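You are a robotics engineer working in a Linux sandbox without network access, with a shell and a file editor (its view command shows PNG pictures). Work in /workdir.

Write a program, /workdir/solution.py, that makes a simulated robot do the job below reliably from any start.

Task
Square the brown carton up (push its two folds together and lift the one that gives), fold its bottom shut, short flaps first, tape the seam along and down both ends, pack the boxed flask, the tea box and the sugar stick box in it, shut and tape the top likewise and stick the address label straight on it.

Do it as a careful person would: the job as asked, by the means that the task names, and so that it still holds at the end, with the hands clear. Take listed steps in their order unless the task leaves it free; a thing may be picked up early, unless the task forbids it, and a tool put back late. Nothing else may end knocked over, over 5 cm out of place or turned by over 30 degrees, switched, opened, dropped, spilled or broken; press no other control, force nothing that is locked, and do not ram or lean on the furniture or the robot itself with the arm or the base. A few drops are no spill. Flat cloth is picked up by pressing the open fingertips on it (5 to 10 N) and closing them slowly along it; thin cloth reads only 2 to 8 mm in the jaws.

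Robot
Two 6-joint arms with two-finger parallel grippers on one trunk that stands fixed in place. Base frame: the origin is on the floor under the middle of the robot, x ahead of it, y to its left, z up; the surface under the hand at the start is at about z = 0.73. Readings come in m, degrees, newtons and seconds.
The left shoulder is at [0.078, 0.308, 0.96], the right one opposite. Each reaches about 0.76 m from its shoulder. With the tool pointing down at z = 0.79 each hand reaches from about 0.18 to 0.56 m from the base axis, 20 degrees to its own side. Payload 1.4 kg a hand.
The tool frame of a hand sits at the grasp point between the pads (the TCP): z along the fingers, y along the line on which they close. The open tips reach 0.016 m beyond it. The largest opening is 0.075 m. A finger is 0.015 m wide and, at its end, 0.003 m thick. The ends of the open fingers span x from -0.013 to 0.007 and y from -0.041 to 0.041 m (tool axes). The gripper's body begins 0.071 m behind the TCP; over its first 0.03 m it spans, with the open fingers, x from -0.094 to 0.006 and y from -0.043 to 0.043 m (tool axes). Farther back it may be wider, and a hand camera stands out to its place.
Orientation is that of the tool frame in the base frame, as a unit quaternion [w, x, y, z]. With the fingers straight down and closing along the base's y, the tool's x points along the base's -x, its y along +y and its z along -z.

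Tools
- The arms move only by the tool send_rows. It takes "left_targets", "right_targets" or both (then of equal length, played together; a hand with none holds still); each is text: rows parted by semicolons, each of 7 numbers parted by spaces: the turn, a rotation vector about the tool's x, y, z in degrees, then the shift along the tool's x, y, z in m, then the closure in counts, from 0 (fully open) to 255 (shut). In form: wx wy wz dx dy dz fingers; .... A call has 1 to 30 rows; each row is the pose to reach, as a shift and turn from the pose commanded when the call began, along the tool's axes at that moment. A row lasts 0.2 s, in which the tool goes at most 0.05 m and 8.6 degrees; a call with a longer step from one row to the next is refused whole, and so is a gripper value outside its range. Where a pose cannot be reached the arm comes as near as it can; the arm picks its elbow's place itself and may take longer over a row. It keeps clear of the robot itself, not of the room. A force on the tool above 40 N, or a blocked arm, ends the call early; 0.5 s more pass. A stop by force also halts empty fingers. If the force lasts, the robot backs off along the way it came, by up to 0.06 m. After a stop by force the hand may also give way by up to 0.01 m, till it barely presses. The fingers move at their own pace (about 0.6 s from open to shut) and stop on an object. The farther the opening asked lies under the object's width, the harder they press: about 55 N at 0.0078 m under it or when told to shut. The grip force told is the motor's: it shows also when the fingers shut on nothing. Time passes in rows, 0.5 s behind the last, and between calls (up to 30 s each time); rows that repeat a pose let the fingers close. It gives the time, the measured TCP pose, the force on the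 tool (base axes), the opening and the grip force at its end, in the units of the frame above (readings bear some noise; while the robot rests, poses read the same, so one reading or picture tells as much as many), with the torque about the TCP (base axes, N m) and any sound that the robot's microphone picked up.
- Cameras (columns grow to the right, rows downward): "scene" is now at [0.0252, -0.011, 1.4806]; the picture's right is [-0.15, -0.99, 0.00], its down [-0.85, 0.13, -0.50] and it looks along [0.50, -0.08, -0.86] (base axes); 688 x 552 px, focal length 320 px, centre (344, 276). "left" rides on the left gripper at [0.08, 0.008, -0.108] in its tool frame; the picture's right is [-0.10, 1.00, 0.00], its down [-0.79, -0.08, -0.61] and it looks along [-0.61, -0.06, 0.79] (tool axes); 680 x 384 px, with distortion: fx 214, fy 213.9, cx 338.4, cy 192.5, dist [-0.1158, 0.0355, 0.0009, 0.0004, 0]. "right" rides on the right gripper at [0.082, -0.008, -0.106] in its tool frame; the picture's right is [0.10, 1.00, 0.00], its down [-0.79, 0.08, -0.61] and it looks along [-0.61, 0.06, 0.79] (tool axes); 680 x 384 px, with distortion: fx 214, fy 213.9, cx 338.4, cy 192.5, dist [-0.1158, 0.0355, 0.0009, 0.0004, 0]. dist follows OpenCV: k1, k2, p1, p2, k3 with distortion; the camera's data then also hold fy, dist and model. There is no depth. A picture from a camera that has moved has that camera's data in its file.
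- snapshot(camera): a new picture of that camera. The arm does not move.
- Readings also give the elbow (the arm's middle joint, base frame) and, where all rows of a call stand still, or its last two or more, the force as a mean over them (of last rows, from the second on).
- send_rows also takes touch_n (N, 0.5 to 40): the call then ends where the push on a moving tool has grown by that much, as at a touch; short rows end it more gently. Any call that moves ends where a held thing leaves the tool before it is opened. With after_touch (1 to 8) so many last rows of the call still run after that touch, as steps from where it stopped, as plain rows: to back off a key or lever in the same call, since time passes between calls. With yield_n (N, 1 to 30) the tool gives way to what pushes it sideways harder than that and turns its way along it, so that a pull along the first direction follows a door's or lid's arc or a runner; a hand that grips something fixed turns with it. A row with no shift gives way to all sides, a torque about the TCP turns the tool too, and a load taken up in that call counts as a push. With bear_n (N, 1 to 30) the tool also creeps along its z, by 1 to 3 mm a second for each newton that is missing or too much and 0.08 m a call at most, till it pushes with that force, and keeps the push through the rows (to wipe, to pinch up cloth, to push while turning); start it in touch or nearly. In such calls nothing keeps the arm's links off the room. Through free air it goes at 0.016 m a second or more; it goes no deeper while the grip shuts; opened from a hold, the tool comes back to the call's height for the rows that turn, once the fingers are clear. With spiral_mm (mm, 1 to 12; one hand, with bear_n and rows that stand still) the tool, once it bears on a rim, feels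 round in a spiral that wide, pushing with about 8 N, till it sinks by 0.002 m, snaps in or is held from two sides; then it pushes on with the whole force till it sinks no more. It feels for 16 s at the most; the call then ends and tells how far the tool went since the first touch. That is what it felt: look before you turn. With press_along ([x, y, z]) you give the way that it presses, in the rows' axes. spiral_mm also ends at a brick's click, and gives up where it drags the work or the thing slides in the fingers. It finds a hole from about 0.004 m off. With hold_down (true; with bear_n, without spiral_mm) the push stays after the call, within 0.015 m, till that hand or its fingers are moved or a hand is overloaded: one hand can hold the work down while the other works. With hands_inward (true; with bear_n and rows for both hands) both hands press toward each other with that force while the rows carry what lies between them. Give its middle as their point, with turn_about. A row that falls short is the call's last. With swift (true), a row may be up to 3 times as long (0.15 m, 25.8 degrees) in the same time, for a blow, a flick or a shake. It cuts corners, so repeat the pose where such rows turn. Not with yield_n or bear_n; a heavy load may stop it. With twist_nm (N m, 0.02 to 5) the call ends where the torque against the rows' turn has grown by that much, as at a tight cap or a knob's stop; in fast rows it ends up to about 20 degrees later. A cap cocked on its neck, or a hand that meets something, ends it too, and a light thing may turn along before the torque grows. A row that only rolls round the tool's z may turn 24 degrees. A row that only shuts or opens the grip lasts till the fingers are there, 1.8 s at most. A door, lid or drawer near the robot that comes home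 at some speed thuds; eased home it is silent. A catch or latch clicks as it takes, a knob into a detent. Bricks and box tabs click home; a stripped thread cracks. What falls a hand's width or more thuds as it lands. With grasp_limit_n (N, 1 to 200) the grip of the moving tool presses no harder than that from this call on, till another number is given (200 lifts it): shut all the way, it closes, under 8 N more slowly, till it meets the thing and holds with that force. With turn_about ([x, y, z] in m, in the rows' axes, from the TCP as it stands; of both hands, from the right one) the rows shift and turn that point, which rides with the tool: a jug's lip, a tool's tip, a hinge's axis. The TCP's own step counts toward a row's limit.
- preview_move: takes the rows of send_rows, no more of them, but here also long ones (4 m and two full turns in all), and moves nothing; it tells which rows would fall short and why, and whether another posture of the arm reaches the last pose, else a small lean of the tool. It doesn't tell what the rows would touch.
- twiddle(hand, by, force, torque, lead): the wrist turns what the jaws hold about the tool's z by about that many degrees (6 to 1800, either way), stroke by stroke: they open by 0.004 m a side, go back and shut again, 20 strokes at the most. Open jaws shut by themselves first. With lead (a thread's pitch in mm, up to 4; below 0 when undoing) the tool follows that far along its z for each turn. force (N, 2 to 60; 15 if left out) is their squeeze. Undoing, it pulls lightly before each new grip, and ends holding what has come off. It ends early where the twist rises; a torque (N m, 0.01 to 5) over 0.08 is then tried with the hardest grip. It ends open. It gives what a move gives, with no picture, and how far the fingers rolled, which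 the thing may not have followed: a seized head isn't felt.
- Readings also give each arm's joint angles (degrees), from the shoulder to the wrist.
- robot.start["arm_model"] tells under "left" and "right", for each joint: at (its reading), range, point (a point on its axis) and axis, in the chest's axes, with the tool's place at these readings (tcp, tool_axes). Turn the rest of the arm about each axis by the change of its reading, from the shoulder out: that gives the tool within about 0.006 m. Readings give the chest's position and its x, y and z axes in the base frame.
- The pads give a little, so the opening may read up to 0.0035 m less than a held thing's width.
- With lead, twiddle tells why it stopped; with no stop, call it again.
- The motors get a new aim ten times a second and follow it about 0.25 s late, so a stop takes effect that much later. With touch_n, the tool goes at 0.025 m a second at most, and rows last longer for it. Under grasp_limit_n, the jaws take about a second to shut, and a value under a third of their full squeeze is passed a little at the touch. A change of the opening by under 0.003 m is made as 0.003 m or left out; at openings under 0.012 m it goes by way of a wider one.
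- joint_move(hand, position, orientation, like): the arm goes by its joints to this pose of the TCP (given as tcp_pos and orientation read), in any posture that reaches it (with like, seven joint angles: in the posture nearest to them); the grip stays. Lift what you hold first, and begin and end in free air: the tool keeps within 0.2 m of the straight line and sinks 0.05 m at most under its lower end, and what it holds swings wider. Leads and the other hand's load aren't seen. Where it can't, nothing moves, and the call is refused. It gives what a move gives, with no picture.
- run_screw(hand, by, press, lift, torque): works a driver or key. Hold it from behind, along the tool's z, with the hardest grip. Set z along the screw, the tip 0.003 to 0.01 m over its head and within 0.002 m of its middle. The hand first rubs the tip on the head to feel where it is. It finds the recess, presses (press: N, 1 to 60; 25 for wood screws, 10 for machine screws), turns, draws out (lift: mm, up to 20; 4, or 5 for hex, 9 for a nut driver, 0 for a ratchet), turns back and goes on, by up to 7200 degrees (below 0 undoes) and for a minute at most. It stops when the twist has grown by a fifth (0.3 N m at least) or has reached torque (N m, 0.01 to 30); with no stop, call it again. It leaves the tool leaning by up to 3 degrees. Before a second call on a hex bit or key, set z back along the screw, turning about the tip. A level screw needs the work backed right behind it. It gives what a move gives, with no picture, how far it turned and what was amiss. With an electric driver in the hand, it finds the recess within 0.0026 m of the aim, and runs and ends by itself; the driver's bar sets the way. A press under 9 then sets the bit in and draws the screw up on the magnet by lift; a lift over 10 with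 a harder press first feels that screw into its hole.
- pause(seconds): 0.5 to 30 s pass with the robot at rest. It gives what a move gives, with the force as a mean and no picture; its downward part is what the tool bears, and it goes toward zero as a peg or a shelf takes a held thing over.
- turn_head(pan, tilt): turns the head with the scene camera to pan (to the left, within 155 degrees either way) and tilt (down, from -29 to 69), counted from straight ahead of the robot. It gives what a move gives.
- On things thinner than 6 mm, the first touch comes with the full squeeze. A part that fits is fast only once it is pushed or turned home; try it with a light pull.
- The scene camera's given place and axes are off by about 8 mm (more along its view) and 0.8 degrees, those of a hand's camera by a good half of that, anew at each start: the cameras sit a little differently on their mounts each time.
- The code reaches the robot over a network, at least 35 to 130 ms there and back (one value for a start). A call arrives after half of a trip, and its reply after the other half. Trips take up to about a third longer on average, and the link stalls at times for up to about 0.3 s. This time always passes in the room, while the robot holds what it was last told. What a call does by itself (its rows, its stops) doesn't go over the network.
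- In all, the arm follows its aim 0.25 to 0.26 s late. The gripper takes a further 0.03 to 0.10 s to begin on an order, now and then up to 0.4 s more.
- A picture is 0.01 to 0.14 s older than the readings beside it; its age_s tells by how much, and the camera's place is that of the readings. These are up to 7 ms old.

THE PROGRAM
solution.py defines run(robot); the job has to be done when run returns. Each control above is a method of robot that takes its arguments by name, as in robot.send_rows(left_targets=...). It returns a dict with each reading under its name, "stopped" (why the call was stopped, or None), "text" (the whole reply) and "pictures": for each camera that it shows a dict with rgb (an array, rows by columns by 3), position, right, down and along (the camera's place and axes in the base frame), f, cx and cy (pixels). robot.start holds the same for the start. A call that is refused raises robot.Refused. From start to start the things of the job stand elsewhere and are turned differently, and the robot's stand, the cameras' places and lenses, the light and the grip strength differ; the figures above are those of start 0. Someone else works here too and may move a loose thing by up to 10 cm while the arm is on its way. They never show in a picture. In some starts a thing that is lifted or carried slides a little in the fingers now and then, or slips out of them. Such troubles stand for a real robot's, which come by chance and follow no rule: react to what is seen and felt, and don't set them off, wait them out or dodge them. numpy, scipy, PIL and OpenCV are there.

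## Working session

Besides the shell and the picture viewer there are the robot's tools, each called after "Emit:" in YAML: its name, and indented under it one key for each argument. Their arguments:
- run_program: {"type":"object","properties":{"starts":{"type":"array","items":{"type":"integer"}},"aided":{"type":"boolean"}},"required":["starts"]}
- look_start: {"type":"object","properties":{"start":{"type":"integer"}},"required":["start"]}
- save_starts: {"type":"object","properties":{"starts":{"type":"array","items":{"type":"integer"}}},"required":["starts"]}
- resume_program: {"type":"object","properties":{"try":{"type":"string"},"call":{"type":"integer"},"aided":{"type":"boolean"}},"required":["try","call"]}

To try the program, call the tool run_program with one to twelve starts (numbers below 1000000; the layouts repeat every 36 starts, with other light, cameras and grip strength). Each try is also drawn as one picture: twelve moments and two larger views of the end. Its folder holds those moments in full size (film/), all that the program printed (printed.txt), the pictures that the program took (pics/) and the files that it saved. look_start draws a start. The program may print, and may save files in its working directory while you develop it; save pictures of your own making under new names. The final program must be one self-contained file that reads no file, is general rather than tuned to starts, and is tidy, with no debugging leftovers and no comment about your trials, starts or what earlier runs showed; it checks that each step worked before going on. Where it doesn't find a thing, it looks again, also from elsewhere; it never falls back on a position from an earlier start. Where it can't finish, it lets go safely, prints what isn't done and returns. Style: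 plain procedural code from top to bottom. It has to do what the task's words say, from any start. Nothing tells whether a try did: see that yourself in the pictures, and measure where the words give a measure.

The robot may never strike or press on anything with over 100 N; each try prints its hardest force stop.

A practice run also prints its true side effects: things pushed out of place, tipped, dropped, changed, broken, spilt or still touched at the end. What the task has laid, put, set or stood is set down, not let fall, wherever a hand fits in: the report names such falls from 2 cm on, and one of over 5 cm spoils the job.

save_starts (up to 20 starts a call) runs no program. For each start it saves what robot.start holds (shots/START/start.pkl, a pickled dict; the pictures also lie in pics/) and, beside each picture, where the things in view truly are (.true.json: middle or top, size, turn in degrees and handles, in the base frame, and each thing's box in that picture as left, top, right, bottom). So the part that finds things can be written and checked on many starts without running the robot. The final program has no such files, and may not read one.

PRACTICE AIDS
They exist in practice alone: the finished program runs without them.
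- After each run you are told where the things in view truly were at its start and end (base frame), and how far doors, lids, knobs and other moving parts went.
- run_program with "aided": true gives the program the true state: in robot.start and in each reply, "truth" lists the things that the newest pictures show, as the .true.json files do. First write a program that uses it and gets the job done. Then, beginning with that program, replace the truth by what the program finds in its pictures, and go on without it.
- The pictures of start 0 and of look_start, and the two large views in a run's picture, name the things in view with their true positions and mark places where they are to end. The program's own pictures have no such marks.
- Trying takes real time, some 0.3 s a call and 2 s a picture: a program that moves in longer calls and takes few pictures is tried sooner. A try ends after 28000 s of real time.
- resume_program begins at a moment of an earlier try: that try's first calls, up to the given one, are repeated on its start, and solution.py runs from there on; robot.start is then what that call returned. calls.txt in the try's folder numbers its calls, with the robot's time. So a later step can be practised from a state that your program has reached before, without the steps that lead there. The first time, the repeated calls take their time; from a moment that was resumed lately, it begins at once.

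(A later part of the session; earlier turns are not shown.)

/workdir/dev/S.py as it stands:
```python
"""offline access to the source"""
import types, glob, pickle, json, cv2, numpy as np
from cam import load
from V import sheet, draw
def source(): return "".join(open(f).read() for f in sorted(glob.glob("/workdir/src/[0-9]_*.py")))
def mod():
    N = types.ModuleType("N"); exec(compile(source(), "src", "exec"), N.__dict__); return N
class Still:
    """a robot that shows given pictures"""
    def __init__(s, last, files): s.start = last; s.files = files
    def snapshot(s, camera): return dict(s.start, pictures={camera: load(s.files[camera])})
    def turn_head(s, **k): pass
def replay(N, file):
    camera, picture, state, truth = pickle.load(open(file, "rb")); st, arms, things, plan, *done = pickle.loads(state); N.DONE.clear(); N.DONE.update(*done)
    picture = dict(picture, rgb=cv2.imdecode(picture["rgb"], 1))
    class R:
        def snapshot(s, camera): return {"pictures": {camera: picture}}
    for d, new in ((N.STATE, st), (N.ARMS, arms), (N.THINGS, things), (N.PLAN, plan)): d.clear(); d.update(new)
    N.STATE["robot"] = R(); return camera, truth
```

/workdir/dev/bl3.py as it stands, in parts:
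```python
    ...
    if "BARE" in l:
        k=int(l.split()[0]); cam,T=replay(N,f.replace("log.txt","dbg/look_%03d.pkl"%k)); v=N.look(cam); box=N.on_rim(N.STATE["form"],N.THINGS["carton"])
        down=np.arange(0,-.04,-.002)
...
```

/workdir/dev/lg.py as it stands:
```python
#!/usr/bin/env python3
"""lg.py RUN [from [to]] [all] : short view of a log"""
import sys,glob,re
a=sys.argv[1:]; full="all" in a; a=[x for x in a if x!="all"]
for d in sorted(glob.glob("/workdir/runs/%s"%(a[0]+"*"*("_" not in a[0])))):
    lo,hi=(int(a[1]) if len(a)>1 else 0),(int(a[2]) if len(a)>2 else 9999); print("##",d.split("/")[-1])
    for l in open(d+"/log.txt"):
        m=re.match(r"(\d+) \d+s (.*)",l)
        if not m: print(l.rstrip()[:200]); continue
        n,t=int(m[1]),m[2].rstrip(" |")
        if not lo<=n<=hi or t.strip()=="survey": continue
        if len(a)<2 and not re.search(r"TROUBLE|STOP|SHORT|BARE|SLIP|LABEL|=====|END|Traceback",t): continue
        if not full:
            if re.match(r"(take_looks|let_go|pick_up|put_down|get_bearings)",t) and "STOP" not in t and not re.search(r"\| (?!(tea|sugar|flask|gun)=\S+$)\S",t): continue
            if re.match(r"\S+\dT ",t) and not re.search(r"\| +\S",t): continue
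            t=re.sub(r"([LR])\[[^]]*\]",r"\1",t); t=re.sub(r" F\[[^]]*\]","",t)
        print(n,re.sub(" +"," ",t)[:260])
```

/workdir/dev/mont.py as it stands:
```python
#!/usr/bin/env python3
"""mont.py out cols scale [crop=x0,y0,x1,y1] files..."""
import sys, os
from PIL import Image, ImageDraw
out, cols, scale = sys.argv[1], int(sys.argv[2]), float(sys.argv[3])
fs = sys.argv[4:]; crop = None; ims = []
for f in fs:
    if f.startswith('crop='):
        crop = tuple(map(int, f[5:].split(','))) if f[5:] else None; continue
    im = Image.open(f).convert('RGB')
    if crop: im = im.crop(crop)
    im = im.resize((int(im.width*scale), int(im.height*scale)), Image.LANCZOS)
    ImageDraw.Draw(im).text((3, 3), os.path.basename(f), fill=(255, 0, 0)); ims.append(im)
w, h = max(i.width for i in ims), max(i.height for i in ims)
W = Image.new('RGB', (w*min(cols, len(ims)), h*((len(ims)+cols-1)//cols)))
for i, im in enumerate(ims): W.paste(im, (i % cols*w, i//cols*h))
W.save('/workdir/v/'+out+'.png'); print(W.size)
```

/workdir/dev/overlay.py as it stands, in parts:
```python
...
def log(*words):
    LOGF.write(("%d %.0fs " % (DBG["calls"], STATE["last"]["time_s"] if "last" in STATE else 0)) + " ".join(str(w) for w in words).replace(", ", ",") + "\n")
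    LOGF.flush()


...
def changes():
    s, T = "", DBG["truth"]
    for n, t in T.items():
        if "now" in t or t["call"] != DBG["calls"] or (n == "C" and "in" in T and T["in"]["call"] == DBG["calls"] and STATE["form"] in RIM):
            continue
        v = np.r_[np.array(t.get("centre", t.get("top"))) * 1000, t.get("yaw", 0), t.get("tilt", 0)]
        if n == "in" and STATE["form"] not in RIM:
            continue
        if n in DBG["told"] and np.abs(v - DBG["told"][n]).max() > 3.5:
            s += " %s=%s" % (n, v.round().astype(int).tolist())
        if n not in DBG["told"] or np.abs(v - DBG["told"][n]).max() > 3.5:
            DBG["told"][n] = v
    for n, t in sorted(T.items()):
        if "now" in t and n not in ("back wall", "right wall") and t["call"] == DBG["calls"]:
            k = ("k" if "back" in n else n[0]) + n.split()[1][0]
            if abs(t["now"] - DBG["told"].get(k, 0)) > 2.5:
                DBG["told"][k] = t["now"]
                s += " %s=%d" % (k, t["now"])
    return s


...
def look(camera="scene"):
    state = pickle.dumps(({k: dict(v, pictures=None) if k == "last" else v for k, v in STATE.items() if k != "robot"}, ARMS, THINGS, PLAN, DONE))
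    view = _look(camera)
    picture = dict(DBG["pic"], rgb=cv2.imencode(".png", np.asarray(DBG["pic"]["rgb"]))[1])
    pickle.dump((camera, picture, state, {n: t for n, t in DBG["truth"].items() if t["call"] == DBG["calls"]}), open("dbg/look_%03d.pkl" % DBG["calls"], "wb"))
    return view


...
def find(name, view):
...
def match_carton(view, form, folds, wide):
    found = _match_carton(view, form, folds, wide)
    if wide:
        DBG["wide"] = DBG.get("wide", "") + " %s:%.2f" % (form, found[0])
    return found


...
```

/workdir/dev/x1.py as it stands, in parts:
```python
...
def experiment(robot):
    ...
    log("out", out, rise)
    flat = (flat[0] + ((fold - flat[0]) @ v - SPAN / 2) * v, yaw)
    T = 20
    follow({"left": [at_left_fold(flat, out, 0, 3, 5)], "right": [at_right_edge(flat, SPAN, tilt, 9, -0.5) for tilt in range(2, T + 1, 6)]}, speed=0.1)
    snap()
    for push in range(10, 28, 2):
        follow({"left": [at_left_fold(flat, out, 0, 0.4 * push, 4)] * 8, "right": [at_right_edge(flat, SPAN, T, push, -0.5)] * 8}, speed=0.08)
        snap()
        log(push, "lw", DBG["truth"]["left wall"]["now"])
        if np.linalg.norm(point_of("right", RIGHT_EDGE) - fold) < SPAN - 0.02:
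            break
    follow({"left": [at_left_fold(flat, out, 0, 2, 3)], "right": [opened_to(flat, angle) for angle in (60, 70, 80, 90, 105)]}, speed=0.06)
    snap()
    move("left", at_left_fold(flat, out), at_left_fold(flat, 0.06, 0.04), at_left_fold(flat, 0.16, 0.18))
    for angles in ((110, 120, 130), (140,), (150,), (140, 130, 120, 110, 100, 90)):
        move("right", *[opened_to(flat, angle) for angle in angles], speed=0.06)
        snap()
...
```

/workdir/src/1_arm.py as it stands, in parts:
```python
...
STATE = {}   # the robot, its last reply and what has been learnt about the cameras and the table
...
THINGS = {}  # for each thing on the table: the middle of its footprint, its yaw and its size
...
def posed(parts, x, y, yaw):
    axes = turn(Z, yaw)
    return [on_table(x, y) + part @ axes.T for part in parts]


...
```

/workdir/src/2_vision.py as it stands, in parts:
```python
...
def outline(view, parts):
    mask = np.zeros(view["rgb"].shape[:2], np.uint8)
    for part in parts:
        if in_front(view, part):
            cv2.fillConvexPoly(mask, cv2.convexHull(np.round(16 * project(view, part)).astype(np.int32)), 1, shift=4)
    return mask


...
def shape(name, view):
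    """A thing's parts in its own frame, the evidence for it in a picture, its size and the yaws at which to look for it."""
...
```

```bash
cd /workdir; python3 dev/lg.py 101_start19 28 60 all | cut -c1-220; sed -n '/^def pick_up/,$p' src/3_things.py
```

```text
## 101_start19
29 take_looks:856T |R[201,-559,1017] e[1,1,-3] r1 F[0,-4,1] o75.0
30  calib right [-0.8,0.8,1.0,0.9,0.7,-0.7] [8,2,7] [3,0,11,-3,-1,3]
30 ===== 1 square the carton real 39s
31  plan gun=[420,-480]65(0.8) shut upright=[455,-190]5(0.8) tape upright=[480,-150]60(0.6) shut bottom up=[435,-110]12(0.8) tape bottom up=[440,-130]67(0.6) pack=[420,-60]35(0.8) lift=[500,-170]67(0.8) on end=[390,-170]
32 pick_up:953T |L[446,-54,823] e[-1,4,2] r1 F[-3,3,0] o75.0
33  find [sugar 0.84 [447,-54] 18 err [2,1] 0]
34 pick_up:961 |L[445,-54,804] e[-2,2,3] r0 F[-4,3,-1] o75.0
35 pick_up:963 |L[448,-55,762] e[1,1,1] r0 F[-1,1,1] o75.0
36 pick_up:965 |L[447,-54,759] e[1,1,-2] r0 F[0,1,0] o44.3
37 pick_up:971 |L[448,-56,829] e[1,0,-7] r0 F[-1,1,-1] o44.3 | sugar=[446,-57,817,18,0]
38  find
38  find [tea 0.00 ]
38  find
39 put_down:981T |L[522,67,915] e[0,0,0] r0 F[6,-4,0] o12.9 | sugar=[476,-2,786,-17,48] STOP stopped in row 8 (left hand): the held thing left the tool; the commanded pose is now the measured one
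41 let_go:1013 |L[503,82,984] e[0,-1,-6] r1 F[-1,1,-2] o28.3
43 stand_back:2032T |L[201,560,1020] e[1,0,0] r0 F[1,1,1] o75.0
44  find
44 ===== 1 square the carton real 82s
45  survey [tea 0.76 [446,153] 112 err [0,1] -0] [sugar 0.70 [494,-4] -13 err [18,-2] 4]
45  plan lift=[500,-170]67(0.8) 0.3s
46 pick_up:953T |L[493,-3,826] e[-1,1,5] r1 F[-6,5,-1] o75.0
47  find [sugar 0.00 ]
48 pick_up:957T |L[200,560,1020] e[0,0,0] r0 F[2,3,1] o75.0 | sugar=[473,-7,785,-18,46]
49  survey [sugar 0.69 [490,-9] -15 err [17,-2] 3]
50 pick_up:960T |L[478,-48,847] e[-16,-44,26] r9 F[-4,-6,7] o74.5 | sugar=[471,0,785,-11,46]
50 TROUBLE pick_up:960 the left hand doesn't get there
52 let_go:1013 |L[458,-37,919] e[-1,-2,-4] r0 F[5,-4,1] o75.0 | sugar=[469,7,782,-10,47]
53 stand_back:2032T |L[199,561,1020] e[-1,1,0] r0 F[1,-1,-2] o75.0
54  find
54 ===== 1 square the carton real 111s
55  survey [sugar 0.63 [484,8] -8 err [15,1] 2]
55  plan lift=[500,-170]67(0.8) 0.3s
56 pick_up:953T |L[481,8,823] e[-3,0,2] r0 F[-2,1,0] o75.0 | sugar=[455,-22,747,-26,0]
57  find [sugar 0.76 [439,-11] -26 err [-16,11] -0]
58 pick_up:957T |L[198,563,1020] e[-2,3,0] r0 F[0,2,1] o75.0 | tea=[483,103,751,113,0]
59  survey [sugar 0.80 [458,-21] -26 err [3,1] 0]
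59 TROUBLE pick_up:959 the sugar was moved
60 END real 124s
def pick_up(hand, grasp, yaw):
    """Takes a thing, whose yaw is counted as `yaw`, and lifts it a little."""
    name = grasp[0]
    place = THINGS[name] = (THINGS[name][0], yaw, THINGS[name][2])
    travel(hand, over(grasp, place, 0.06, WIDE))
    if find(name, look(hand)) and apart(place, THINGS[name]) < (0.022 if name == "gun" else 0.015):
        place = blend(place, (THINGS[name][0], yaw + wrap(THINGS[name][1] - yaw, 180)), 0 if name == "gun" else 0.6)
    else:
        rest(hand)
        survey(name)
        check(apart(place, THINGS[name]) < 0.012, "the %s was moved" % name)
        travel(hand, over(grasp, place, 0.06, WIDE))
    move(hand, over(grasp, place, 0.04, WIDE), speed=0.1)
    trim(hand)
    move(hand, over(grasp, place, 0, WIDE), speed=0.08)
    check(lag(hand)[2] < 0.01, "the fingers don't get down beside the " + name)
    move(hand, over(grasp, place, 0), grasp_limit_n=200 if name == "gun" else 14)
    check(opening(hand) > 0.015, "the %s isn't in the jaws" % name)
    length, width, height = THINGS.pop(name)[2]
    if name in BOXES and abs(opening(hand) + 0.001 - height) < abs(opening(hand) + 0.001 - width):
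        width, height = height, width
    ARMS[hand].update(held=cover(grasp, (length, width, height)), grasp=grasp, source=(*place[:2], (length, width, height)))
    move(hand, over(grasp, place, 0.01, borne=1), over(grasp, place, 0.075, borne=1), speed=0.08)
    glance()


def vacant(place, size):
    return all(gap((*place[:2], size), THINGS[name]) > 0.003 for name in BOXES if name in THINGS)


def put_down(hand, place):
    grasp = ARMS[hand]["grasp"]
    travel(hand, over(grasp, place, 0.075, borne=1))
    glance()
    check(vacant(place, ARMS[hand]["source"][2]), "something lies where the %s is to go" % grasp[0])
    trim(hand)
    move(hand, over(grasp, place, 0.015, borne=1), speed=0.08)
    if lag(hand)[2] > 0.012:
        move(hand, over(grasp, place, 0.075, borne=1), speed=0.08)
        raise Trouble("the %s doesn't get down to the table" % grasp[0])
    move(hand, over(grasp, place, 0, borne=1), over(grasp, place, -0.004), speed=0.05)
    width = min(opening(hand) + 0.025, WIDE)
    ARMS[hand]["held"] = []
    THINGS[grasp[0]] = (*place[:2], ARMS[hand]["source"][2])
    move(hand, over(grasp, place, 0, width))
    move(hand, over(grasp, place, 0.07, width), speed=0.1)


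def put_back(hand):
    """Sets down what a hand holds where it came from, or on the nearest free spot."""
    centre, yaw, size = ARMS[hand]["source"]
    spots = [(centre + distance * heading(angle), yaw) for distance in (0, 0.03, 0.06, 0.09, 0.12) for angle in range(0, 360, 45)]
    free = [spot for spot in spots if vacant(spot, size) and grasp_ease(hand, ARMS[hand]["grasp"], spot, obstacles()) > 0]
    put_down(hand, (free + spots)[0])


def let_go(hand):
    """Sets down what a hand holds, or opens it, and draws it back."""
    untrim(hand)
    if ARMS[hand]["held"] and opening(hand) > 0.015:
        put_back(hand)
    else:
        (p, R), width = pose(hand), min(opening(hand) + 0.015, WIDE)
        ARMS[hand]["held"] = []
        move(hand, *[way(p, R, width)] * 3, way(p - 0.06 * R[:, 2] + 0.02 * Z, R, width), speed=0.08)


def gun_grasp(start, goal, things):
    """How well the gun can be moved from its handle's end, from where the wrist can turn it far, and the best grasp for that."""
    grasps = [("gun", HANDLE, tool(0, pitch)) for pitch in (65, 75, 55, 85, 45, 38)]
    return max(((min(grasp_ease("right", grasp, place, things) for place in (start, goal)), grasp) for grasp in grasps), key=lambda found: found[0])


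def shift_gun(goal):
    pick_up("right", gun_grasp(THINGS["gun"], goal, obstacles("gun"))[1], THINGS["gun"][1])
    put_down("right", goal)


def dragging(place, spot, rise=0.0, push=(0, 0, 0)):
    """Open fingertips on a spot of the carton's top: how far to the left of its middle, how high, and the hand's swing."""
    along, top, swing = spot
    R, tip = tool(place[1] + swing, 80), on_table(*place[0][:2]) + along * heading(place[1] + 90) + (top + rise) * Z
    return way(tip - R @ TIP, R, WIDE, push, tip)


def drag(start, goal, spots, press):
    """Slides the carton over the table with fingertips pressed on each hand's spot. Only two hands can turn it."""
    def through(*stages, speed):
        follow({hand: [dragging(blend(start, goal, part), spot, rise, press * (0.45 * pull * pulls[hand] - down * Z))
                       for part, rise, down, pull in stages] for hand, spot in spots.items()}, speed=speed, spin=20)

    goal, pulls = blend(start, goal, 1 + min(0.4, 0.02 / len(spots) / apart(start, goal))), {}
    for hand, spot in spots.items():
        shift = dragging(goal, spot)[0] - dragging(start, spot)[0]
        pulls[hand] = shift / max(np.linalg.norm(shift), 0.02)
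        travel(hand, dragging(start, spot, 0.05))
    confirm_carton()
    through((0, 0.015, 0, 0), speed=0.08)
    trim(*spots)
    through((0, 0, 0, 0), (0, 0, 1, 0), speed=0.05)
    through(*[(part, 0, 1, 1) for part in (0, 0.25, 0.5, 0.75, 1)], speed=0.06)
    through((1, 0, 1, 0), (1, 0, 0, 0), (1, 0.06, 0, 0), speed=0.08)


def slide_to(goal):
    """Slides the shut carton to a place, unless it is near enough, and returns how it then stands."""
    box = find_carton(SHUT)
    for _ in range(3):
        if apart(box, (goal[0], box[1])) > 0.02:
            drag(box, (goal[0], box[1]), {"right": (0, RIM[STATE["form"]] + 0.004, 0)}, 8)
            note_carton(STATE["form"], (goal[0], box[1]), SHUT)
            rest("right")
            box = find_carton(SHUT)
    return box
```

```bash
cd /workdir; sed -n '1,/^def pick_up/p' src/3_things.py; cat src/6_pack.py
```

```text
# ---------------------------------------------------------------- moving loose things

# A grasp is a thing's name with the TCP's place and the tool's axes in the thing's own frame.
WEIGHT = {"flask": 2.5, "tea": 0.7, "sugar": 1.0, "gun": 3.8}
GUN_BALLS = np.array([[0.033, 0.0075, 0.029, 0.06], [0.1, -0.035, 0.029, 0.036], [0.135, -0.045, 0.029, 0.03],
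                      [-0.09, -0.018, 0.029, 0.02], [-0.135, -0.018, 0.029, 0.02]])
HANDLE = np.array([-0.052, -0.018, 0.026])
FOR_TAPING = ("gun", HANDLE, tool(180, 105))


def box_grasp(name, pitch, ahead):
    return name, np.array([ahead, 0, THINGS[name][2][2] - 0.004]), tool(0, pitch)


def holding(grasp, origin, axes, width=0.0, borne=1.0, push=(0, 0, 0), at=(0, 0, 0)):
    """The way that puts a grasped thing's frame at `origin`, bears part of its weight and pushes at its point `at`."""
    name, spot, grip = grasp
    weight, balance = borne * WEIGHT[name] * Z, np.array([0.02 * (name == "gun"), 0, 0.025])
    twist = np.cross(axes @ (balance - spot), weight) + np.cross(axes @ (at - spot), push)
    return way(origin + axes @ spot, axes @ grip, width, weight + push, twist=twist)


def over(grasp, place, rise, width=0.0, borne=0.0):
    return holding(grasp, place[0] + rise * Z, turn(Z, place[1]), width, borne)


def cover(grasp, size=None):
    """Balls, in the tool's axes, that cover a grasped thing."""
    name, spot, grip = grasp
    balls = GUN_BALLS
    if name in BOXES:
        length, width, height = size
        balls = np.array([[x, 0, height / 2, 0.65 * width] for x in np.linspace(-0.5, 0.5, 4) * (length - width)])
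    return [np.c_[(balls[:, :3] - spot) @ grip, balls[:, 3]]]


def grasp_ease(hand, grasp, place, things):
    return ease(hand, [over(grasp, place, rise, WIDE) for rise in (0, 0.075)], things)


def pick_up(hand, grasp, yaw):
# ---------------------------------------------------------------- packing

# The boxes lie side by side along the seam. For each: where it is grasped, its middle along the carton, where across it
# the box comes down, pushes to make room and ends, and the tilt that keeps the hand off the wall.
LANES = {"flask": (0.015, 0.02, (0.035, 0.054, 0.051), 22), "tea": (0.035, 0.003, (-0.015, 0.007, 0.003), 14),
         "sugar": (0.01, 0.05, (-0.051, -0.037, -0.054), -18)}


def packing_grasp(name):
    return box_grasp(name, 55, LANES[name][0])


def packing_yaw(name, things):
    """How well the left hand can take a box for packing, and the box's yaw counted from the end that suits."""
    centre, yaw, _ = things[name]
    others = [thing for other, thing in things.items() if other != name]
    return max((grasp_ease("left", packing_grasp(name), (centre, turned), others), turned) for turned in (wrap(yaw), wrap(yaw + 180)))


def in_carton(grasp, size, place, along, across, rise, tilt, width=0.0, borne=1.0):
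    """A box whose middle is over this place in the carton, and its lowest edge `rise` over the floor."""
    axes = turn(Z, place[1] - 90) @ turn(X, tilt)
    low = size[1] / 2 * sin(abs(tilt)) + size[2] / 2 * cos(tilt)
    middle = on_table(*place[0][:2]) + turn(Z, place[1]) @ [across, -along, 0.0075 + low + rise]
    return holding(grasp, middle - axes[:, 2] * size[2] / 2, axes, width, borne)


def packing_ease(place, things):
    ways = []
    for name, (ahead, along, (_, _, across), tilt) in LANES.items():
        size = BOXES[name][0]
        grasp = (name, np.array([ahead, 0, size[2]]), tool(0, 55))
        ways += [in_carton(grasp, size, place, along, 0, 0.21, 0), in_carton(grasp, size, place, along, across, 0, tilt)]
    return ease("left", ways, things)


def pack(name):
    prepare(name)
    if name in DONE:
        return
    grasp, (_, along, (first, pushed, last), tilt) = packing_grasp(name), LANES[name]
    pick_up("left", grasp, packing_yaw(name, THINGS)[1])
    place, size = find_carton(), ARMS["left"]["source"][2]

    def at(*stage):
        return in_carton(grasp, size, place, along, *stage)

    travel("left", at(0, 0.225, 0))
    confirm_carton()
    move("left", at(0, 0.2, 0), speed=0.06)
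    trim("left")
    try:
        move("left", at(0, 0.13, 0), at(first / 2, 0.09, tilt / 2), at(first, 0.06, tilt), speed=0.08)
        move("left", at(first, 0.01, tilt), at(pushed, 0.01, tilt), at(last, 0.006, tilt), speed=0.05)
        move("left", at(last, -0.004, tilt, 0, 0), speed=0.04)
        check(lag("left")[2] < 0.032, "the %s doesn't get down into the carton" % name)
        width = opening("left") + 0.007
        ARMS["left"]["held"] = []
        move("left", *[at(last, 0, tilt, width, 0)] * 3, at(last - 0.04 * sin(tilt), 0.04, tilt, width, 0), speed=0.05)
    finally:
        width = 0.0 if ARMS["left"]["held"] else 0.04
        if width:
            DONE.add(name)
        move("left", at(0, 0.1, 0, width, 0), at(0, 0.22, 0, width, 0), speed=0.12)
    rest("left")
```

```bash
cd /workdir; python3 dev/lg.py 101_start10 68 110 all | cut -c1-250; sed -n '/^def match_carton/,/^def take_looks/p' src/2_vision.py
```

```text
## 101_start10
68  find
68  find [sugar 0.74 [441,183] 98 err [0,3] -1]
68  find [tea 0.67 [577,226] -36 err [-1,4] -3]
69 put_down:985 |L[315,183,799] e[3,-2,4] r0 F[0,0,0] o53.2 | flask=[318,185,777,-46,1]
70 put_down:989 |L[312,185,778] e[0,0,2] r1 F[-1,-1,4] o53.2 | flask=[316,187,757,-46,0]
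71 put_down:993 |L[311,186,779] e[-1,0,-1] r1 F[0,1,-1] o75.2
72 put_down:994 |L[312,186,851] e[0,1,1] r1 F[0,-1,-3] o75.2
73 prepare:1994T |L[199,562,1016] e[-1,2,-4] r1 F[1,1,-1] o75.2
75 drag:1044T |L[281,-139,809] e[0,-1,5] r0 F[3,-6,0] o75.2
76 drag:1044T |R[311,-382,811] e[0,-3,3] r1 F[4,0,0] o75.2
77  find [flat 0.00 ]
77 TROUBLE confirm_carton:795 the carton was moved
79 let_go:1013 |L[274,-129,882] e[0,2,-6] r1 F[4,-5,0] o75.2
80 let_go:1013 |R[300,-381,887] e[1,1,-3] r0 F[0,0,-2] o75.2
81 stand_back:2032T |L[200,558,1021] e[0,-2,1] r0 F[0,0,0] o75.2
82 stand_back:2032T |R[201,-560,1018] e[1,0,-2] r1 F[0,2,-2] o75.2
83  carton recognise_carton:827 lying 0.85 [274,-257] -82 sh15 lying:0.85
83 ===== 2 stand it bottom up real 194s
84  carton prepare:1982 lying 0.85 [274,-257] -82 sh-15
85  survey [flask 0.78 [314,189] -46 err [-2,2] 0]
85  plan lift=[480,-150]67(0.7) 5.2s
86 pick_up:953T |L[438,214,821] e[2,2,0] r1 F[-2,0,2] o75.2
87  find [sugar 0.77 [437,183] -82 err [-4,3] -1]
88 pick_up:961 |L[435,215,803] e[1,2,2] r1 F[0,0,2] o75.2
89 pick_up:963 |L[435,213,761] e[1,0,0] r0 F[-1,0,1] o75.2
90 pick_up:965 |L[432,212,760] e[-1,-1,-1] r0 F[-1,0,0] o44.4
91 pick_up:971 |L[431,211,831] e[-3,-2,-5] r1 F[-1,1,-4] o44.4 | sugar=[438,180,817,98,1]
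92  find
92  find
92  find
93 put_down:981T |L[436,233,833] e[-1,-1,-3] r0 F[4,1,-3] o44.4 | sugar=[445,200,819,103,0]
94  find
94  find
94  find
95 put_down:985 |L[440,237,782] e[2,3,6] r1 F[1,1,-1] o44.4 | sugar=[451,204,769,103,1]
96 put_down:989 |L[438,237,760] e[0,3,3] r0 F[-3,-1,2] o44.4 | sugar=[450,204,748,103,0]
97 put_down:993 |L[438,236,761] e[0,2,0] r0 F[1,0,-1] o69.2
98 put_down:994 |L[440,237,831] e[2,3,0] r0 F[1,0,-2] o69.2
99 prepare:1994T |L[199,559,1018] e[-1,-1,-2] r1 F[1,4,1] o75.2
101  carton stand_up:1199 lying 0.85 [274,-257] -82 sh-15
102 stand_up:1205T |R[254,-98,926] e[2,2,-2] r1 F[0,-3,1] o51.2
104 TROUBLE confirm_carton:794 the carton isn't seen
105  carton confirm_carton:794 lying 0.00 [274,-257] -83 sh-14 lying:0.00
106 let_go:1013 |R[229,-6,931] e[14,57,-43] r20 F[0,-4,0] o66.0
107 stand_back:2032T |R[201,-560,1019] e[1,0,-1] r0 F[0,1,0] o75.2
108  carton recognise_carton:827 bottom up 0.88 [226,-226] 8 sh-0 err [-26,-7] 1 lying:0.85 bottom up:0.88
108 ===== 3 shut and tape the bottom real 236s
109  carton prepare:1982 bottom up 0.88 [227,-227] 8 sh-0 err [-25,-8] 1
110  survey [sugar 0.79 [449,207] -77 err [-1,3] -0]
110  plan lift=[480,-150]67(0.7) 5.1s
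def match_carton(view, form, folds, wide):
    """How well the carton is seen in this form, near where it was or anywhere, and its place, shear and folds."""
    evidence, shears = np.where(STATE["drawings"], np.nan, tinted(view, BROWN)), (0, -35, -65) if form == "lying" else (0,)
    guesses = [(*THINGS["carton"][0][:2], THINGS["carton"][1], 0, *folds)] if "carton" in THINGS else []
    if wide:
        guesses += [(*(spot - 0.085 * sin(shear) * heading(yaw + 90)[:2]), yaw, shear, *folds) for shear in shears for yaw in range(-60, 91, 30)
                    for spot in blobs(view, evidence, TABLE + 0.1, 1)]
    if not guesses:
        return 0, form, None
    spread = (0.02, 0.02, 12, 2 if "bottom taped" in DONE else 15 if form == "lying" else 5, 4, 4, 4, 4)
    x, match = locate(view, lambda x: posed(carton_parts(form, x[3], x[4:]), *x[:3]), evidence, guesses, spread)
    x[2] = wrap(x[2], 180) if form in LYING else wrap(x[2] - 30, 180) + 30
    return match, form, x


def accept_carton(match, form, x):
    check(match > 0.65, "the carton isn't seen")
    note_carton(form, (x[:2], x[2]), x[4:])
    STATE["shear"] = x[3]
    return on_rim(form, THINGS["carton"])


def find_carton(folds=None):
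    """Looks for the carton, whose flaps should stand at `folds`, where it should be and then anywhere.
    Returns the middle of its rim (of its footprint while it lies) and its yaw."""
    folds = STATE["folds"] if folds is None else folds
    found = match_carton(look(), STATE["form"], folds, False)
    if found[0] < 0.72:
        found = match_carton(look(), STATE["form"], folds, True)
    return accept_carton(*found)


def confirm_carton():
    """Makes sure that the carton is still where it was when the hands set out."""
    name, folds = "flat" if "flat" in THINGS else "carton", STATE["folds"]
    before = THINGS[name]
    seen = find(name, look()) if name == "flat" else find_carton()
    check(seen and apart(before, THINGS[name]) < 0.02, "the carton was moved")
    THINGS[name], STATE["folds"] = before, folds


def sprung_back():
    """The angles at which the upper flaps stand when they are let go."""
    return np.array(SHUT) if STATE["sealed"] else np.maximum(0.58 * (STATE["bent"] - 12.6), 0)


def plausible(view, match, form, x):
    """A match of the outline counts less if the top has the wrong shade: a face is bright, an open carton is dark inside."""
    if x is None:
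        return 0
    corners = np.vstack(posed(carton_parts(form, x[3], x[4:]), *x[:3]))
    top = outline(view, [corners[corners[:, 2] > corners[:, 2].max() - 0.03]])
    bright = (view["colour"][..., 2][top > 0] > -0.3).sum() / (top.sum() + 1)
    return match - 0.5 * abs(bright - (1 if form in LYING or x[4:].min() > 45 else 0.15)) + 0.02 * (form == STATE["form"])


def recognise_carton():
    """Finds out how the carton stands after it was tipped, or after something went wrong."""
    forms = {"bottom up": sprung_back()} if STATE["bent"].any() else {"lying": OPEN, "bottom up": OPEN}
    if STATE["form"] == "flat":
        forms = {"lying": OPEN}
    if "bottom taped" in DONE:
        forms = {"upright": sprung_back()} if DONE & set(BOXES) else {"bottom up": SHUT, "on end": OPEN, "upright": OPEN}
    view = look()
    found = max((match_carton(view, form, folds, True) for form, folds in forms.items()), key=lambda found: plausible(view, *found))
    if STATE["form"] in ("flat", "lying") and (found[1] == "lying" and found[2][3] < -80 or found[0] < 0.65) and find("flat", view):
        THINGS.pop("carton", None)
        STATE["form"] = "flat"
    else:
        accept_carton(*found)
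        THINGS.pop("flat", None)


# ---------------------------------------------------------------- calibration

LOOKS = {"left": [((0.30, 0.12, 0.90), (-25, 85, 0)), ((0.42, 0.10, 0.88), (-40, 60, 0)), ((0.40, 0.20, 0.90), (20, 75, 0)),
                  ((0.42, 0.05, 0.90), (-75, 35, 50)), ((0.42, 0.05, 0.90), (-60, 30, -60))],
         "right": [((0.30, -0.30, 0.90), (20, 85, 0)), ((0.42, -0.25, 0.88), (5, 55, 0)), ((0.40, -0.45, 0.90), (30, 70, 0)),
                   ((0.43, -0.28, 0.88), (55, 46, 0)), ((0.42, -0.22, 0.90), (20, 30, -90))]}


def calibrate_scene():
    """Finds how the scene camera sits on its mount from the outline of the robot's own base plate."""
    STATE["robot"].turn_head(pan=-10, tilt=62)
    view = look()
    dark = -2 * np.exp(2 * view["colour"][..., 2])
    error, agree = fit(lambda x: [(corrected(view, x), [PLATE], dark)], np.zeros(6), (0.01, 0.01, 0.02, 0.02, 0.02, 0.02), (14, 7, 4, 2, 2))
    check(agree > 60, "the base plate isn't seen")
    STATE["mount"]["scene"] = STATE["mount"]["scene"] + error
    find_edges(corrected(view, error))


def take_looks(hand):
```

```bash
cd /workdir; python3 dev/mont.py a 2 0.9 runs/101_start10/dbg/{077,083,104,108}_scene*.jpg; sed -n '/^def locate/,/^def match_carton/p' src/2_vision.py
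```

```text
(1238, 992)
def locate(view, model, evidence, guesses, spread):
    """The parameters of a model that suit a picture best, and how well they do: 1 for a whole and sharp match."""
    spread = np.array(spread, float)
    x = max((climb(view, model, evidence, np.array(guess, float), spread) for guess in guesses), key=lambda found: found[0])[1]
    x = fit(lambda x: [(view, model(x), evidence)], x, spread)[0]
    mask = outline(view, model(x))
    width = int(np.sqrt(mask.sum()) / 8) * 2 + 5
    band = np.ones((width, width))
    inside, around = evidence[mask > cv2.erode(mask, band)], evidence[cv2.dilate(mask, band) > mask]
    if min(np.isfinite(inside).sum() - 0.3 * len(inside), np.isfinite(around).sum() - 0.3 * len(around)) <= 0:
        return x, 0.0
    return x, (np.nanmean(inside) - np.nanmean(around)) / 2


def blobs(view, evidence, z, count=2):
    """Where the largest patches of evidence lie over the table, taken to be at the height z."""
    mask = cv2.morphologyEx((np.nan_to_num(evidence) > 0).astype(np.uint8), cv2.MORPH_CLOSE, np.ones((5, 5)))
    _, _, stats, middles = cv2.connectedComponentsWithStats(cv2.morphologyEx(mask, cv2.MORPH_OPEN, np.ones((3, 3))))
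    spots = on_level(view, middles[1:], z)[np.argsort(-stats[1:, cv2.CC_STAT_AREA]), :2]
    near, left = STATE["edges"]
    return spots[(spots[:, 0] > near - 0.05) & (spots[:, 0] < 1.05) & (spots[:, 1] < left + 0.05) & (spots[:, 1] > -0.9)][:count]


# ---------------------------------------------------------------- the things

BOXES = {"flask": ((0.17, 0.054, 0.054), (-0.13, 0.07)), "tea": ((0.115, 0.052, 0.042), (-0.27, -0.46)), "sugar": ((0.11, 0.045, 0.035), (0.63, 0.07))}
ROLL = np.array([[0.033 + 0.055 * cos(a), 0.0075 + 0.055 * sin(a), w] for a in range(0, 360, 20) for w in (-0.024, 0.024)])
GUN = [ROLL, block((-0.09, -0.018, 0), (0.126, 0.022, 0.03))]
LABEL = block((-0.026, 0, 0.075), (0.114, 0.076, 0))
LEAFLET = np.array([[-0.0965, -0.21, 0], [-0.0965, 0.21, 0], [0.06, -0.21, 0.265], [0.06, 0.21, 0.265]])
FLAT = [np.array([[u + du, v, np.interp(v, (0.035, 0.203), (0.0135, 0.0055))] for du in (0, 0.091) for v in strip])
        for u in (-0.1365, -0.0455, 0.0455) for strip in ((0.203, 0.12), (0.12, 0.035), (0.035, -0.045), (-0.045, -0.125), (-0.125, -0.203))]


def shape(name, view):
    """A thing's parts in its own frame, the evidence for it in a picture, its size and the yaws at which to look for it."""
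    light = np.where(view["hidden"], np.nan, view["colour"][..., 2])
    if name in BOXES:
        size, colour = BOXES[name]
        size = THINGS[name][2] if name in THINGS else size
        return [block((0, 0, size[2] / 2), size)], without_print(tinted(view, colour), view["print"]), size, range(0, 180, 45)
    if name == "gun":
        warm = np.maximum(view["colour"][..., :2] @ (1.0, -1.0) - 0.3, 2 * view["colour"][..., 0] - 1.2)
        warm = np.where(np.isnan(light) | (distance(view, BROWN) < 0.12), np.nan, np.clip(3 * warm - 1.5, -1, 1))
        return [part + 0.029 * Z for part in GUN], warm, (0.307, 0.125, 0.058), range(0, 360, 45)
    if name == "feeder":
        grey = (distance(view, (0.08, -0.04)) < 0.2) & (view["colour"][..., 0] > -0.06)
        dark = np.where(grey & ~view["hidden"], np.clip(-2.5 * light - 1.2, -1, 1), -1)
        between = cv2.morphologyEx(cv2.morphologyEx((dark > 0).astype(np.uint8), cv2.MORPH_OPEN, np.ones((2, 2))), cv2.MORPH_CLOSE, np.ones((35, 35)))
        dark = np.where(distance(view, NEUTRAL) < 0.12, np.where(between, 1, np.nan), dark)
        return [block((0, 0, 0.0375), (0.118, 0.12, 0.075)), LABEL], dark, (0.118, 0.12, 0.075), (-20, 20)
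    if name == "leaflet":
        white = np.where(distance(view, NEUTRAL) < 0.1, np.clip(8 * light - 2.4, -1, 1), -1)
        return [LEAFLET], without_print(np.where(np.isnan(light), np.nan, white), 31), (0.193, 0.42, 0.265), (-15, 15)
    return FLAT, tinted(view, BROWN), (0.273, 0.413, 0.014), (-20, 20)


def find(name, view):
    """Looks for a thing near where it was, then anywhere on the table, and notes its place. Returns how well it is seen, or 0."""
    parts, evidence, size, yaws = shape(name, view)
    spread = (0.02, 0.02, 12)
    x, match = None, 0
    if name in THINGS:
        centre, yaw, _ = THINGS[name]
        x, match = locate(view, lambda x: posed(parts, *x), evidence, [(*centre[:2], yaw)], spread)
    if match < 0.6:
        guesses = [(*spot, yaw) for spot in blobs(view, evidence, TABLE + size[2] / 2) for yaw in yaws]
        if guesses:
            x, match = max((x, match), locate(view, lambda x: posed(parts, *x), evidence, guesses, spread), key=lambda found: found[1])
    if match < 0.5:
        return 0
    THINGS[name] = (on_table(*x[:2]), wrap(x[2]), size)
    return match


def find_edges(view):
    """The x of the table's near edge and the y of its left edge."""
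    blue = ((distance(view, (0, 0)) < 0.07) & (view["colour"][..., 2] > -0.45)).astype(np.uint8)
    _, labels, stats, _ = cv2.connectedComponentsWithStats(cv2.morphologyEx(blue, cv2.MORPH_OPEN, np.ones((3, 3))))
    spots = on_level(view, np.argwhere(labels == 1 + stats[1:, cv2.CC_STAT_AREA].argmax())[:, ::-1], TABLE)
    STATE["edges"] = np.percentile(spots[:, 0], 0.5), np.percentile(spots[:, 1], 99.7)


def survey(*needed):
    """Notes anew where the needed things are; where one isn't seen, looks again with the hands aside and the head turned."""
    for pan in (None, -10, 15, -35):
        if pan is not None:
            rest(*[hand for hand in HANDS if not ARMS[hand]["held"] and not ARMS[hand]["way"][3].any()])
            STATE["robot"].turn_head(pan=pan, tilt=62)
        view = look()
        needed = [name for name in needed if not find(name, view)]
        if pan is not None:
            STATE["robot"].turn_head(pan=-10, tilt=62)
        if not needed:
            return
    raise Trouble("can't find the " + " and the ".join(needed))


def glance():
    """Notes things that have clearly been moved. The arms may hide too much of them to tell more."""
    view = look()
    for name, before in list(THINGS.items()):
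        if name in (*BOXES, "gun") and find(name, view) and np.linalg.norm(THINGS[name][0] - before[0]) < 0.025:
            THINGS[name] = before


# ---------------------------------------------------------------- the carton

# A standing carton's yaw points to its far long wall; a lying one's along its flaps, from the near ones to the far ones.
RIM = {"bottom up": 0.187, "upright": 0.105}
LYING = {"lying": (0.273, 0.247, 0.177), "on end": (0.193, 0.177, 0.247)}
FLAP = 0.085
OPEN, SHUT = (0, 0, 0, 0), (90, 90, 90, 90)


def carton_parts(form, shear, folds):
    """The walls and the upper flaps (left, near, right, far), which are folded inward by these angles."""
    if form in LYING:
        walls = block((0, 0, LYING[form][2] / 2), LYING[form])
        return [walls + np.outer(walls[:, 2], sin(shear) * Y + (cos(shear) - 1) * Z)]
    rim = np.array([[x, y + x * sin(shear), RIM[form]] for x, y in ((0.0885, 0.1235), (-0.0885, 0.1235), (-0.0885, -0.1235), (0.0885, -0.1235))])
    parts = [np.vstack([rim, rim * [1, 1, 0]])]
    for a, b, fold in zip(rim, np.roll(rim, -1, axis=0), folds):
        edge = FLAP * (cos(fold) * Z + sin(fold) * np.cross(Z, b - a) / np.linalg.norm(b - a))
        parts.append(np.array([a, b, a + edge, b + edge]))
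    return parts


def carton_at(form, place, folds=OPEN):
    size = LYING[form] if form in LYING else (0.177, 0.247, RIM[form] + 0.004 + FLAP * cos(min(*folds, 90)))
    return on_table(*place[0][:2]), place[1], size


def note_carton(form, place, folds=OPEN):
    THINGS["carton"] = carton_at(form, place, folds)
    STATE.update(form=form, folds=np.array(folds, float))


def on_rim(form, place):
    return on_table(*place[0][:2]) + RIM.get(form, 0) * Z, place[1]


def drawings(view):
    """Where the leaflet's drawings have the carton's colour."""
    leaflet = outline(view, posed([LEAFLET], *THINGS["leaflet"][0][:2], THINGS["leaflet"][1]))
    return cv2.dilate(leaflet * (tinted(view, BROWN) > 0), np.ones((5, 5))) > 0


def match_carton(view, form, folds, wide):
```

View /workdir/v/a.png

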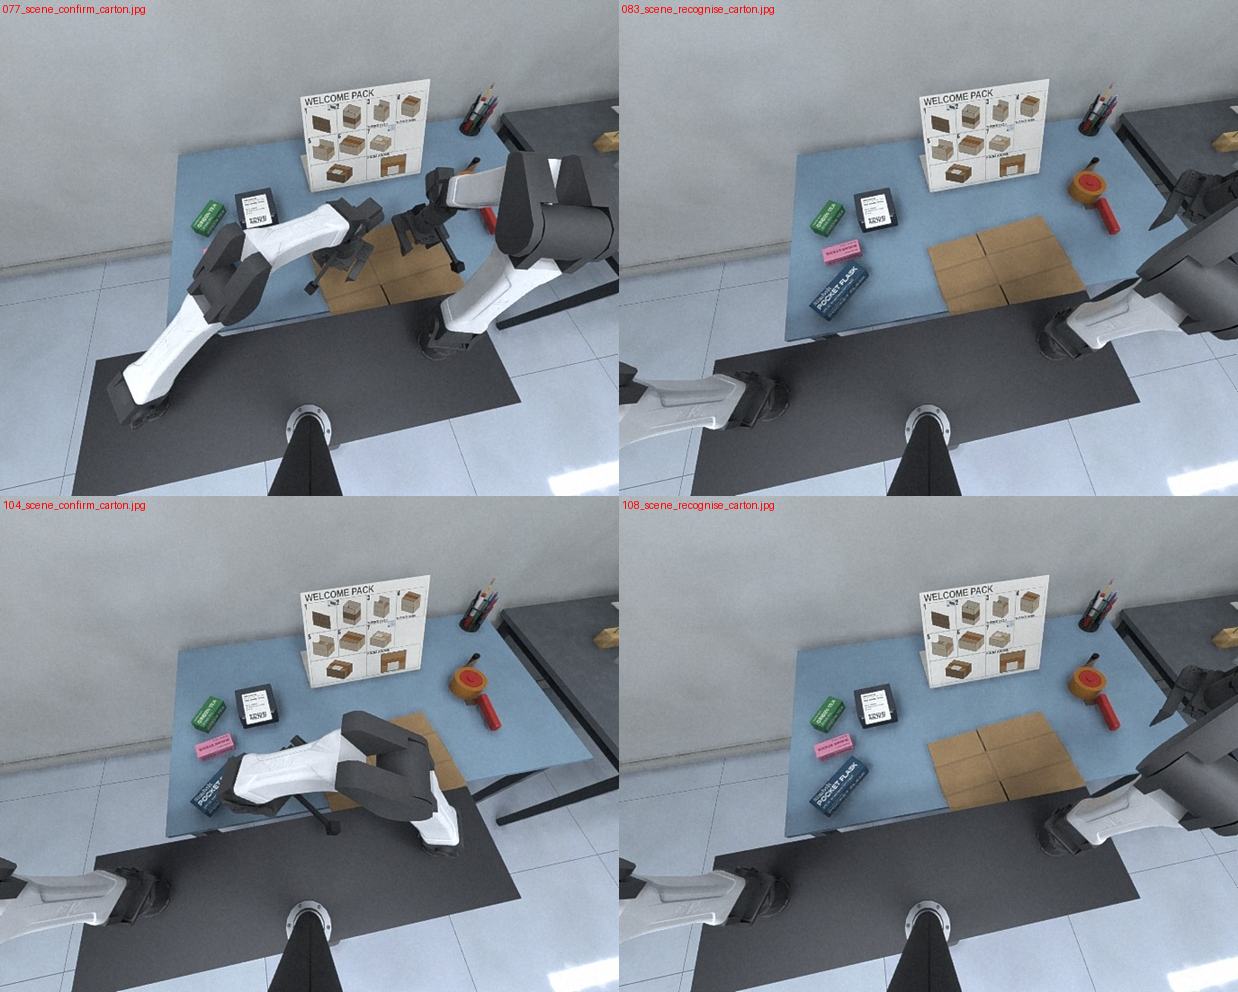

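```bash
cd /workdir/dev; export OMP_NUM_THREADS=1 OPENBLAS_NUM_THREADS=1; cat > rc2.py <<'E'
from S import *
import sys,re
N=mod()
for f in sorted(glob.glob("/workdir/runs/099*/log.txt")+glob.glob("/workdir/runs/101*/log.txt")):
  for l in open(f):
    if " carton " in l and (" lying " in l) and "confirm" not in l:
        k=int(l.split()[0]); cam,T=replay(N,f.replace("log.txt","dbg/look_%03d.pkl"%k)); v=N.look(cam); form=N.STATE["form"]
        m=N.match_carton(v,"lying",N.OPEN,True); fl=N.find("flat",v)
        print(f.split("/")[3],k,form,l.split()[3],"lying %.2f yaw %d sh %d flat %.2f"%(m[0],m[2][2],m[2][3],fl),"true wall",T.get("left wall",{}).get("now"),T.get("back wall",{}).get("now"))
        break
cam,T=replay(N,"/workdir/runs/101_start10/dbg/look_077.pkl"); v=N.look(cam)
parts,ev,size,_=N.shape("flat",v); mask=N.outline(v,N.posed(parts,*N.THINGS["flat"][0][:2],N.THINGS["flat"][1]))
width = int(np.sqrt(mask.sum()) / 8) * 2 + 5; band = np.ones((width, width))
inside, around = ev[mask > cv2.erode(mask, band)], ev[cv2.dilate(mask, band) > mask]
print(np.isfinite(inside).mean(),np.isfinite(around).mean(),np.nanmean(inside),np.nanmean(around))
E
python3 rc2.py; cd ..; cat src/4_erect.py | sed -n 1,125p
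```

```text
099_start19 135 lying recognise_carton:820 lying 0.85 yaw 2 sh -6 flat 0.00 true wall None 98.9
099_start22 99 lying recognise_carton:820 lying 0.83 yaw 4 sh -7 flat 0.60 true wall None None
099_start4 118 lying recognise_carton:820 lying 0.88 yaw -20 sh -9 flat 0.55 true wall None 101.8
099_start5 108 lying recognise_carton:820 lying 0.83 yaw 1 sh -8 flat 0.55 true wall None None
099_start7 82 lying recognise_carton:820 lying 0.83 yaw 3 sh -7 flat 0.00 true wall None None
101_start10 83 flat recognise_carton:827 lying 0.85 yaw -82 sh 14 flat 0.93 true wall None 178.0
101_start22 137 lying recognise_carton:827 lying 0.83 yaw 2 sh -8 flat 0.60 true wall None None
101_start4 118 lying recognise_carton:827 lying 0.87 yaw -19 sh -8 flat 0.54 true wall None 101.4
101_start5 105 lying recognise_carton:827 lying 0.84 yaw 5 sh -8 flat 0.56 true wall None None
101_start7 82 lying recognise_carton:827 lying 0.82 yaw 2 sh -7 flat 0.00 true wall None None
0.44521887992174125 0.2313966275659824 0.9267259 -0.93163127
# ---------------------------------------------------------------- squaring and turning the carton

# The flat carton gives only to a push right at the level of its creases. Each hand gets an edge of a fingertip to that
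# level by standing its other finger on the table.
SPAN = 0.41
LEFT_EDGE = np.array([0, -0.003, 0.016])
RIGHT_EDGE = np.array([0, 0.0128, 0.016])
FOR_TURNING = {"left": (0.16, 0.008, -50), "right": (-0.08, 0.013, 0)}


def at_left_fold(flat, out=0.0, rise=0.0, push=0.0, down=0.0):
    centre, yaw = flat[:2]
    v, R = heading(yaw + 90), tool(yaw - 68, 50, -90)
    edge = centre + (SPAN / 2 + out) * v + (0.0037 + rise) * Z
    return way(edge - R @ LEFT_EDGE, R, 0, -push * v - down * Z, edge)


def at_right_fold(flat, span, tilt, push=0.0, down=0.0, rise=0.0):
    """The finger's edge `span` from the left fold, on a line tilted up from the table, pushing toward that fold."""
    centre, yaw = flat[:2]
    v, R = heading(yaw + 90), tool(yaw + 68, 67, 90)
    edge = centre + (SPAN / 2 - span * cos(tilt)) * v + (0.01 + span * sin(tilt) + rise) * Z
    return way(edge - R @ RIGHT_EDGE, R, 0.019, push * (cos(tilt) * v - sin(tilt) * Z) - down * Z, edge)


def opened_to(flat, angle):
    """The side of the right hand's shut fingers leads the lifted fold to where the walls stand at this angle."""
    centre, yaw = flat[:2]
    v, lean = heading(yaw + 90), np.interp(angle, (60, 105, 125), (5, 33, 40))
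    across, up = 0.237 + 0.167 * cos(angle), 0.167 * sin(angle)
    slope = np.interp(angle, (90, 120), (np.degrees(np.arctan2(up, across)), 85))
    R = turn(Z, yaw) @ turn(X, -lean) @ turn(Y, -np.interp(lean, (20, 40), (8, 22))) @ tool(0, 90)
    point = centre + (SPAN / 2 - across) * v + (0.008 + up) * Z
    return way(point - R @ [0, 0.007, 0.006], R, 0, 3 * (cos(slope) * v - sin(slope) * Z), point)


def tube_of(flat):
    return flat[0] + 0.1 * heading(flat[1] + 90), flat[1]


def turning_ease(places, things):
    return min(ease(hand, [dragging(place, spot, rise) for place in places for rise in (0, 0.06)], things) for hand, spot in FOR_TURNING.items())


def squaring_ease(flat, things):
    flat = (flat[0] + 0.018 * heading(flat[1] + 90), flat[1])
    return min(ease("left", [at_left_fold(flat, 0, 0, 6, 5), at_left_fold(flat, 0.07, 0.06), at_left_fold(flat, 0.14, 0.18)], things),
               ease("right", [at_right_fold(flat, SPAN + 0.035, 0), at_right_fold(flat, SPAN, 20, 18), opened_to(flat, 105), opened_to(flat, 145)], things))


def pop_open(flat):
    """Pushes the two folds together and lifts the right one till the walls part.
    Returns where the carton then lies, and how far out the left hand stands."""
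    yaw, v = flat[1], heading(flat[1] + 90)
    flat, clear_of = (flat[0] + 0.018 * v, yaw), SPAN + 0.035
    travel("left", at_left_fold(flat, 0, 0.06))
    travel("right", at_right_fold(flat, clear_of, 0, rise=0.06))
    confirm_carton()
    follow({"left": [at_left_fold(flat, 0, 0.015)], "right": [at_right_fold(flat, clear_of, 0, rise=0.015)]}, speed=0.1, grasp_limit_n=200)
    trim(*HANDS)
    follow({"left": [at_left_fold(flat), at_left_fold(flat, down=5)],
            "right": [at_right_fold(flat, clear_of, 0), at_right_fold(flat, clear_of, 0, down=2.5)]}, speed=0.04)
    rise = lag("right")[2]
    move("right", at_right_fold(flat, SPAN, 0, 1, 0.5, rise), at_right_fold(flat, SPAN, 0, 8, 1, rise), speed=0.04)
    fold = point_of("right", RIGHT_EDGE) + SPAN * v
    out = (point_of("left", LEFT_EDGE) - fold) @ v
    check(-0.015 < out < 0.025, "the fingers aren't at the folds")
    flat = (flat[0] + ((fold - flat[0]) @ v - SPAN / 2) * v, yaw)
    follow({"left": [at_left_fold(flat, out, 0, 3, 5)] * 4, "right": [at_right_fold(flat, SPAN, tilt, 9, -0.5) for tilt in (2, 8, 14, 20)]}, speed=0.1)
    for push in range(11, 28, 2):
        follow({"left": [at_left_fold(flat, out, 0, 0.4 * push, 4)] * 6, "right": [at_right_fold(flat, SPAN, 20, push, -0.5)] * 6}, speed=0.08)
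        if np.linalg.norm(point_of("right", RIGHT_EDGE) - fold) < SPAN - 0.02:
            return flat, out
    follow({"left": [at_left_fold(flat, out, 0, 2, 4)] * 3, "right": [at_right_fold(flat, SPAN, tilt, 7) for tilt in (20, 10, 0)]}, speed=0.1)
    raise Trouble("the folds don't give")


def over_fold(flat, out, first):
    """Leads the lifted fold on from the angle `first` to well past square, so that it springs back to about square."""
    angles = np.linspace(first, 102, 6)
    follow({"left": [at_left_fold(flat, out, 0, 2, 3)] * 6, "right": [opened_to(flat, angle) for angle in angles]}, speed=0.06)
    move("left", at_left_fold(flat, out + 0.003), at_left_fold(flat, 0.07, 0.06), at_left_fold(flat, 0.14, 0.18))
    THINGS.pop("flat", None)
    note_carton("lying", (flat[0] + 0.085 * heading(flat[1] + 90), flat[1]))
    move("right", *[opened_to(flat, angle) for angle in (*range(115, 146, 10), 145, *range(140, 80, -10))], speed=0.06)
    p, R = pose("right")
    move("right", way(p - 0.05 * heading(flat[1] + 90) + 0.05 * Z, R), speed=0.08)
    rest(*HANDS)
    recognise_carton()


def square_carton():
    if STATE["form"] == "lying":
        (centre, yaw), angle = find_carton(), max(80 + STATE["shear"], 5)
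        flat = (centre - 0.0815 * heading(yaw + 90), yaw)
        travel("left", at_left_fold(flat, 0.008, 0.04))
        travel("right", opened_to((flat[0] - 0.03 * heading(yaw + 90) + 0.03 * Z, yaw), angle))
        move("left", at_left_fold(flat, 0.008), at_left_fold(flat, 0.008, down=3), speed=0.05)
        move("right", opened_to((flat[0] - 0.03 * heading(yaw + 90), yaw), angle), speed=0.06)
        over_fold(flat, 0.003, angle)
        return
    prepare("flat")
    for _ in range(4):
        flat, goal = THINGS["flat"], PLAN["square"]
        turning = abs(flat[1] - goal[1]) > 4 and turning_ease((flat, goal), obstacles("flat")) > 0
        goal = goal if turning else (goal[0], flat[1])
        if turning or apart(flat, goal) > 0.014:
            drag(flat, goal, FOR_TURNING if turning else {"right": (0, 0.012, 0)}, 5)
            THINGS["flat"] = (*goal, flat[2])
            rest(*HANDS)
            survey("flat")
    over_fold(*pop_open(THINGS["flat"]), 60)


def standing_up(form, start, goal, swing, k, pitch, flap, part, rise=0.0, back=0.0, width=0.0):
    """The right hand on the upper near flap of a lying carton, which is tipped by `k` about its far lower edge while that
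    edge slides `part` of the way. The hand is pitched by `pitch` and swung by `swing`, the flap raised by `flap`."""
    depth, _, high = LYING[form]
    high -= 0.004
    foot, yaw = blend((on_table(*start[0][:2]) + depth / 2 * heading(start[1]), start[1]), (goal[0] - high / 2 * heading(goal[1]), goal[1]), part)
    hinge = (depth - FLAP) * (sin(k) * Z - cos(k) * X) + high * (cos(k) * Z + sin(k) * X)
    p = foot + rise * Z + turn(Z, yaw) @ (hinge + 0.07 * (sin(flap) * Z - cos(flap) * X) + back * (sin(pitch) * Z - cos(pitch) * X))
    return way(p, turn(Z, yaw) @ turn(Y, pitch) @ tool(swing, 0, -90), width, 0.5 * Z * (k > 0))
```

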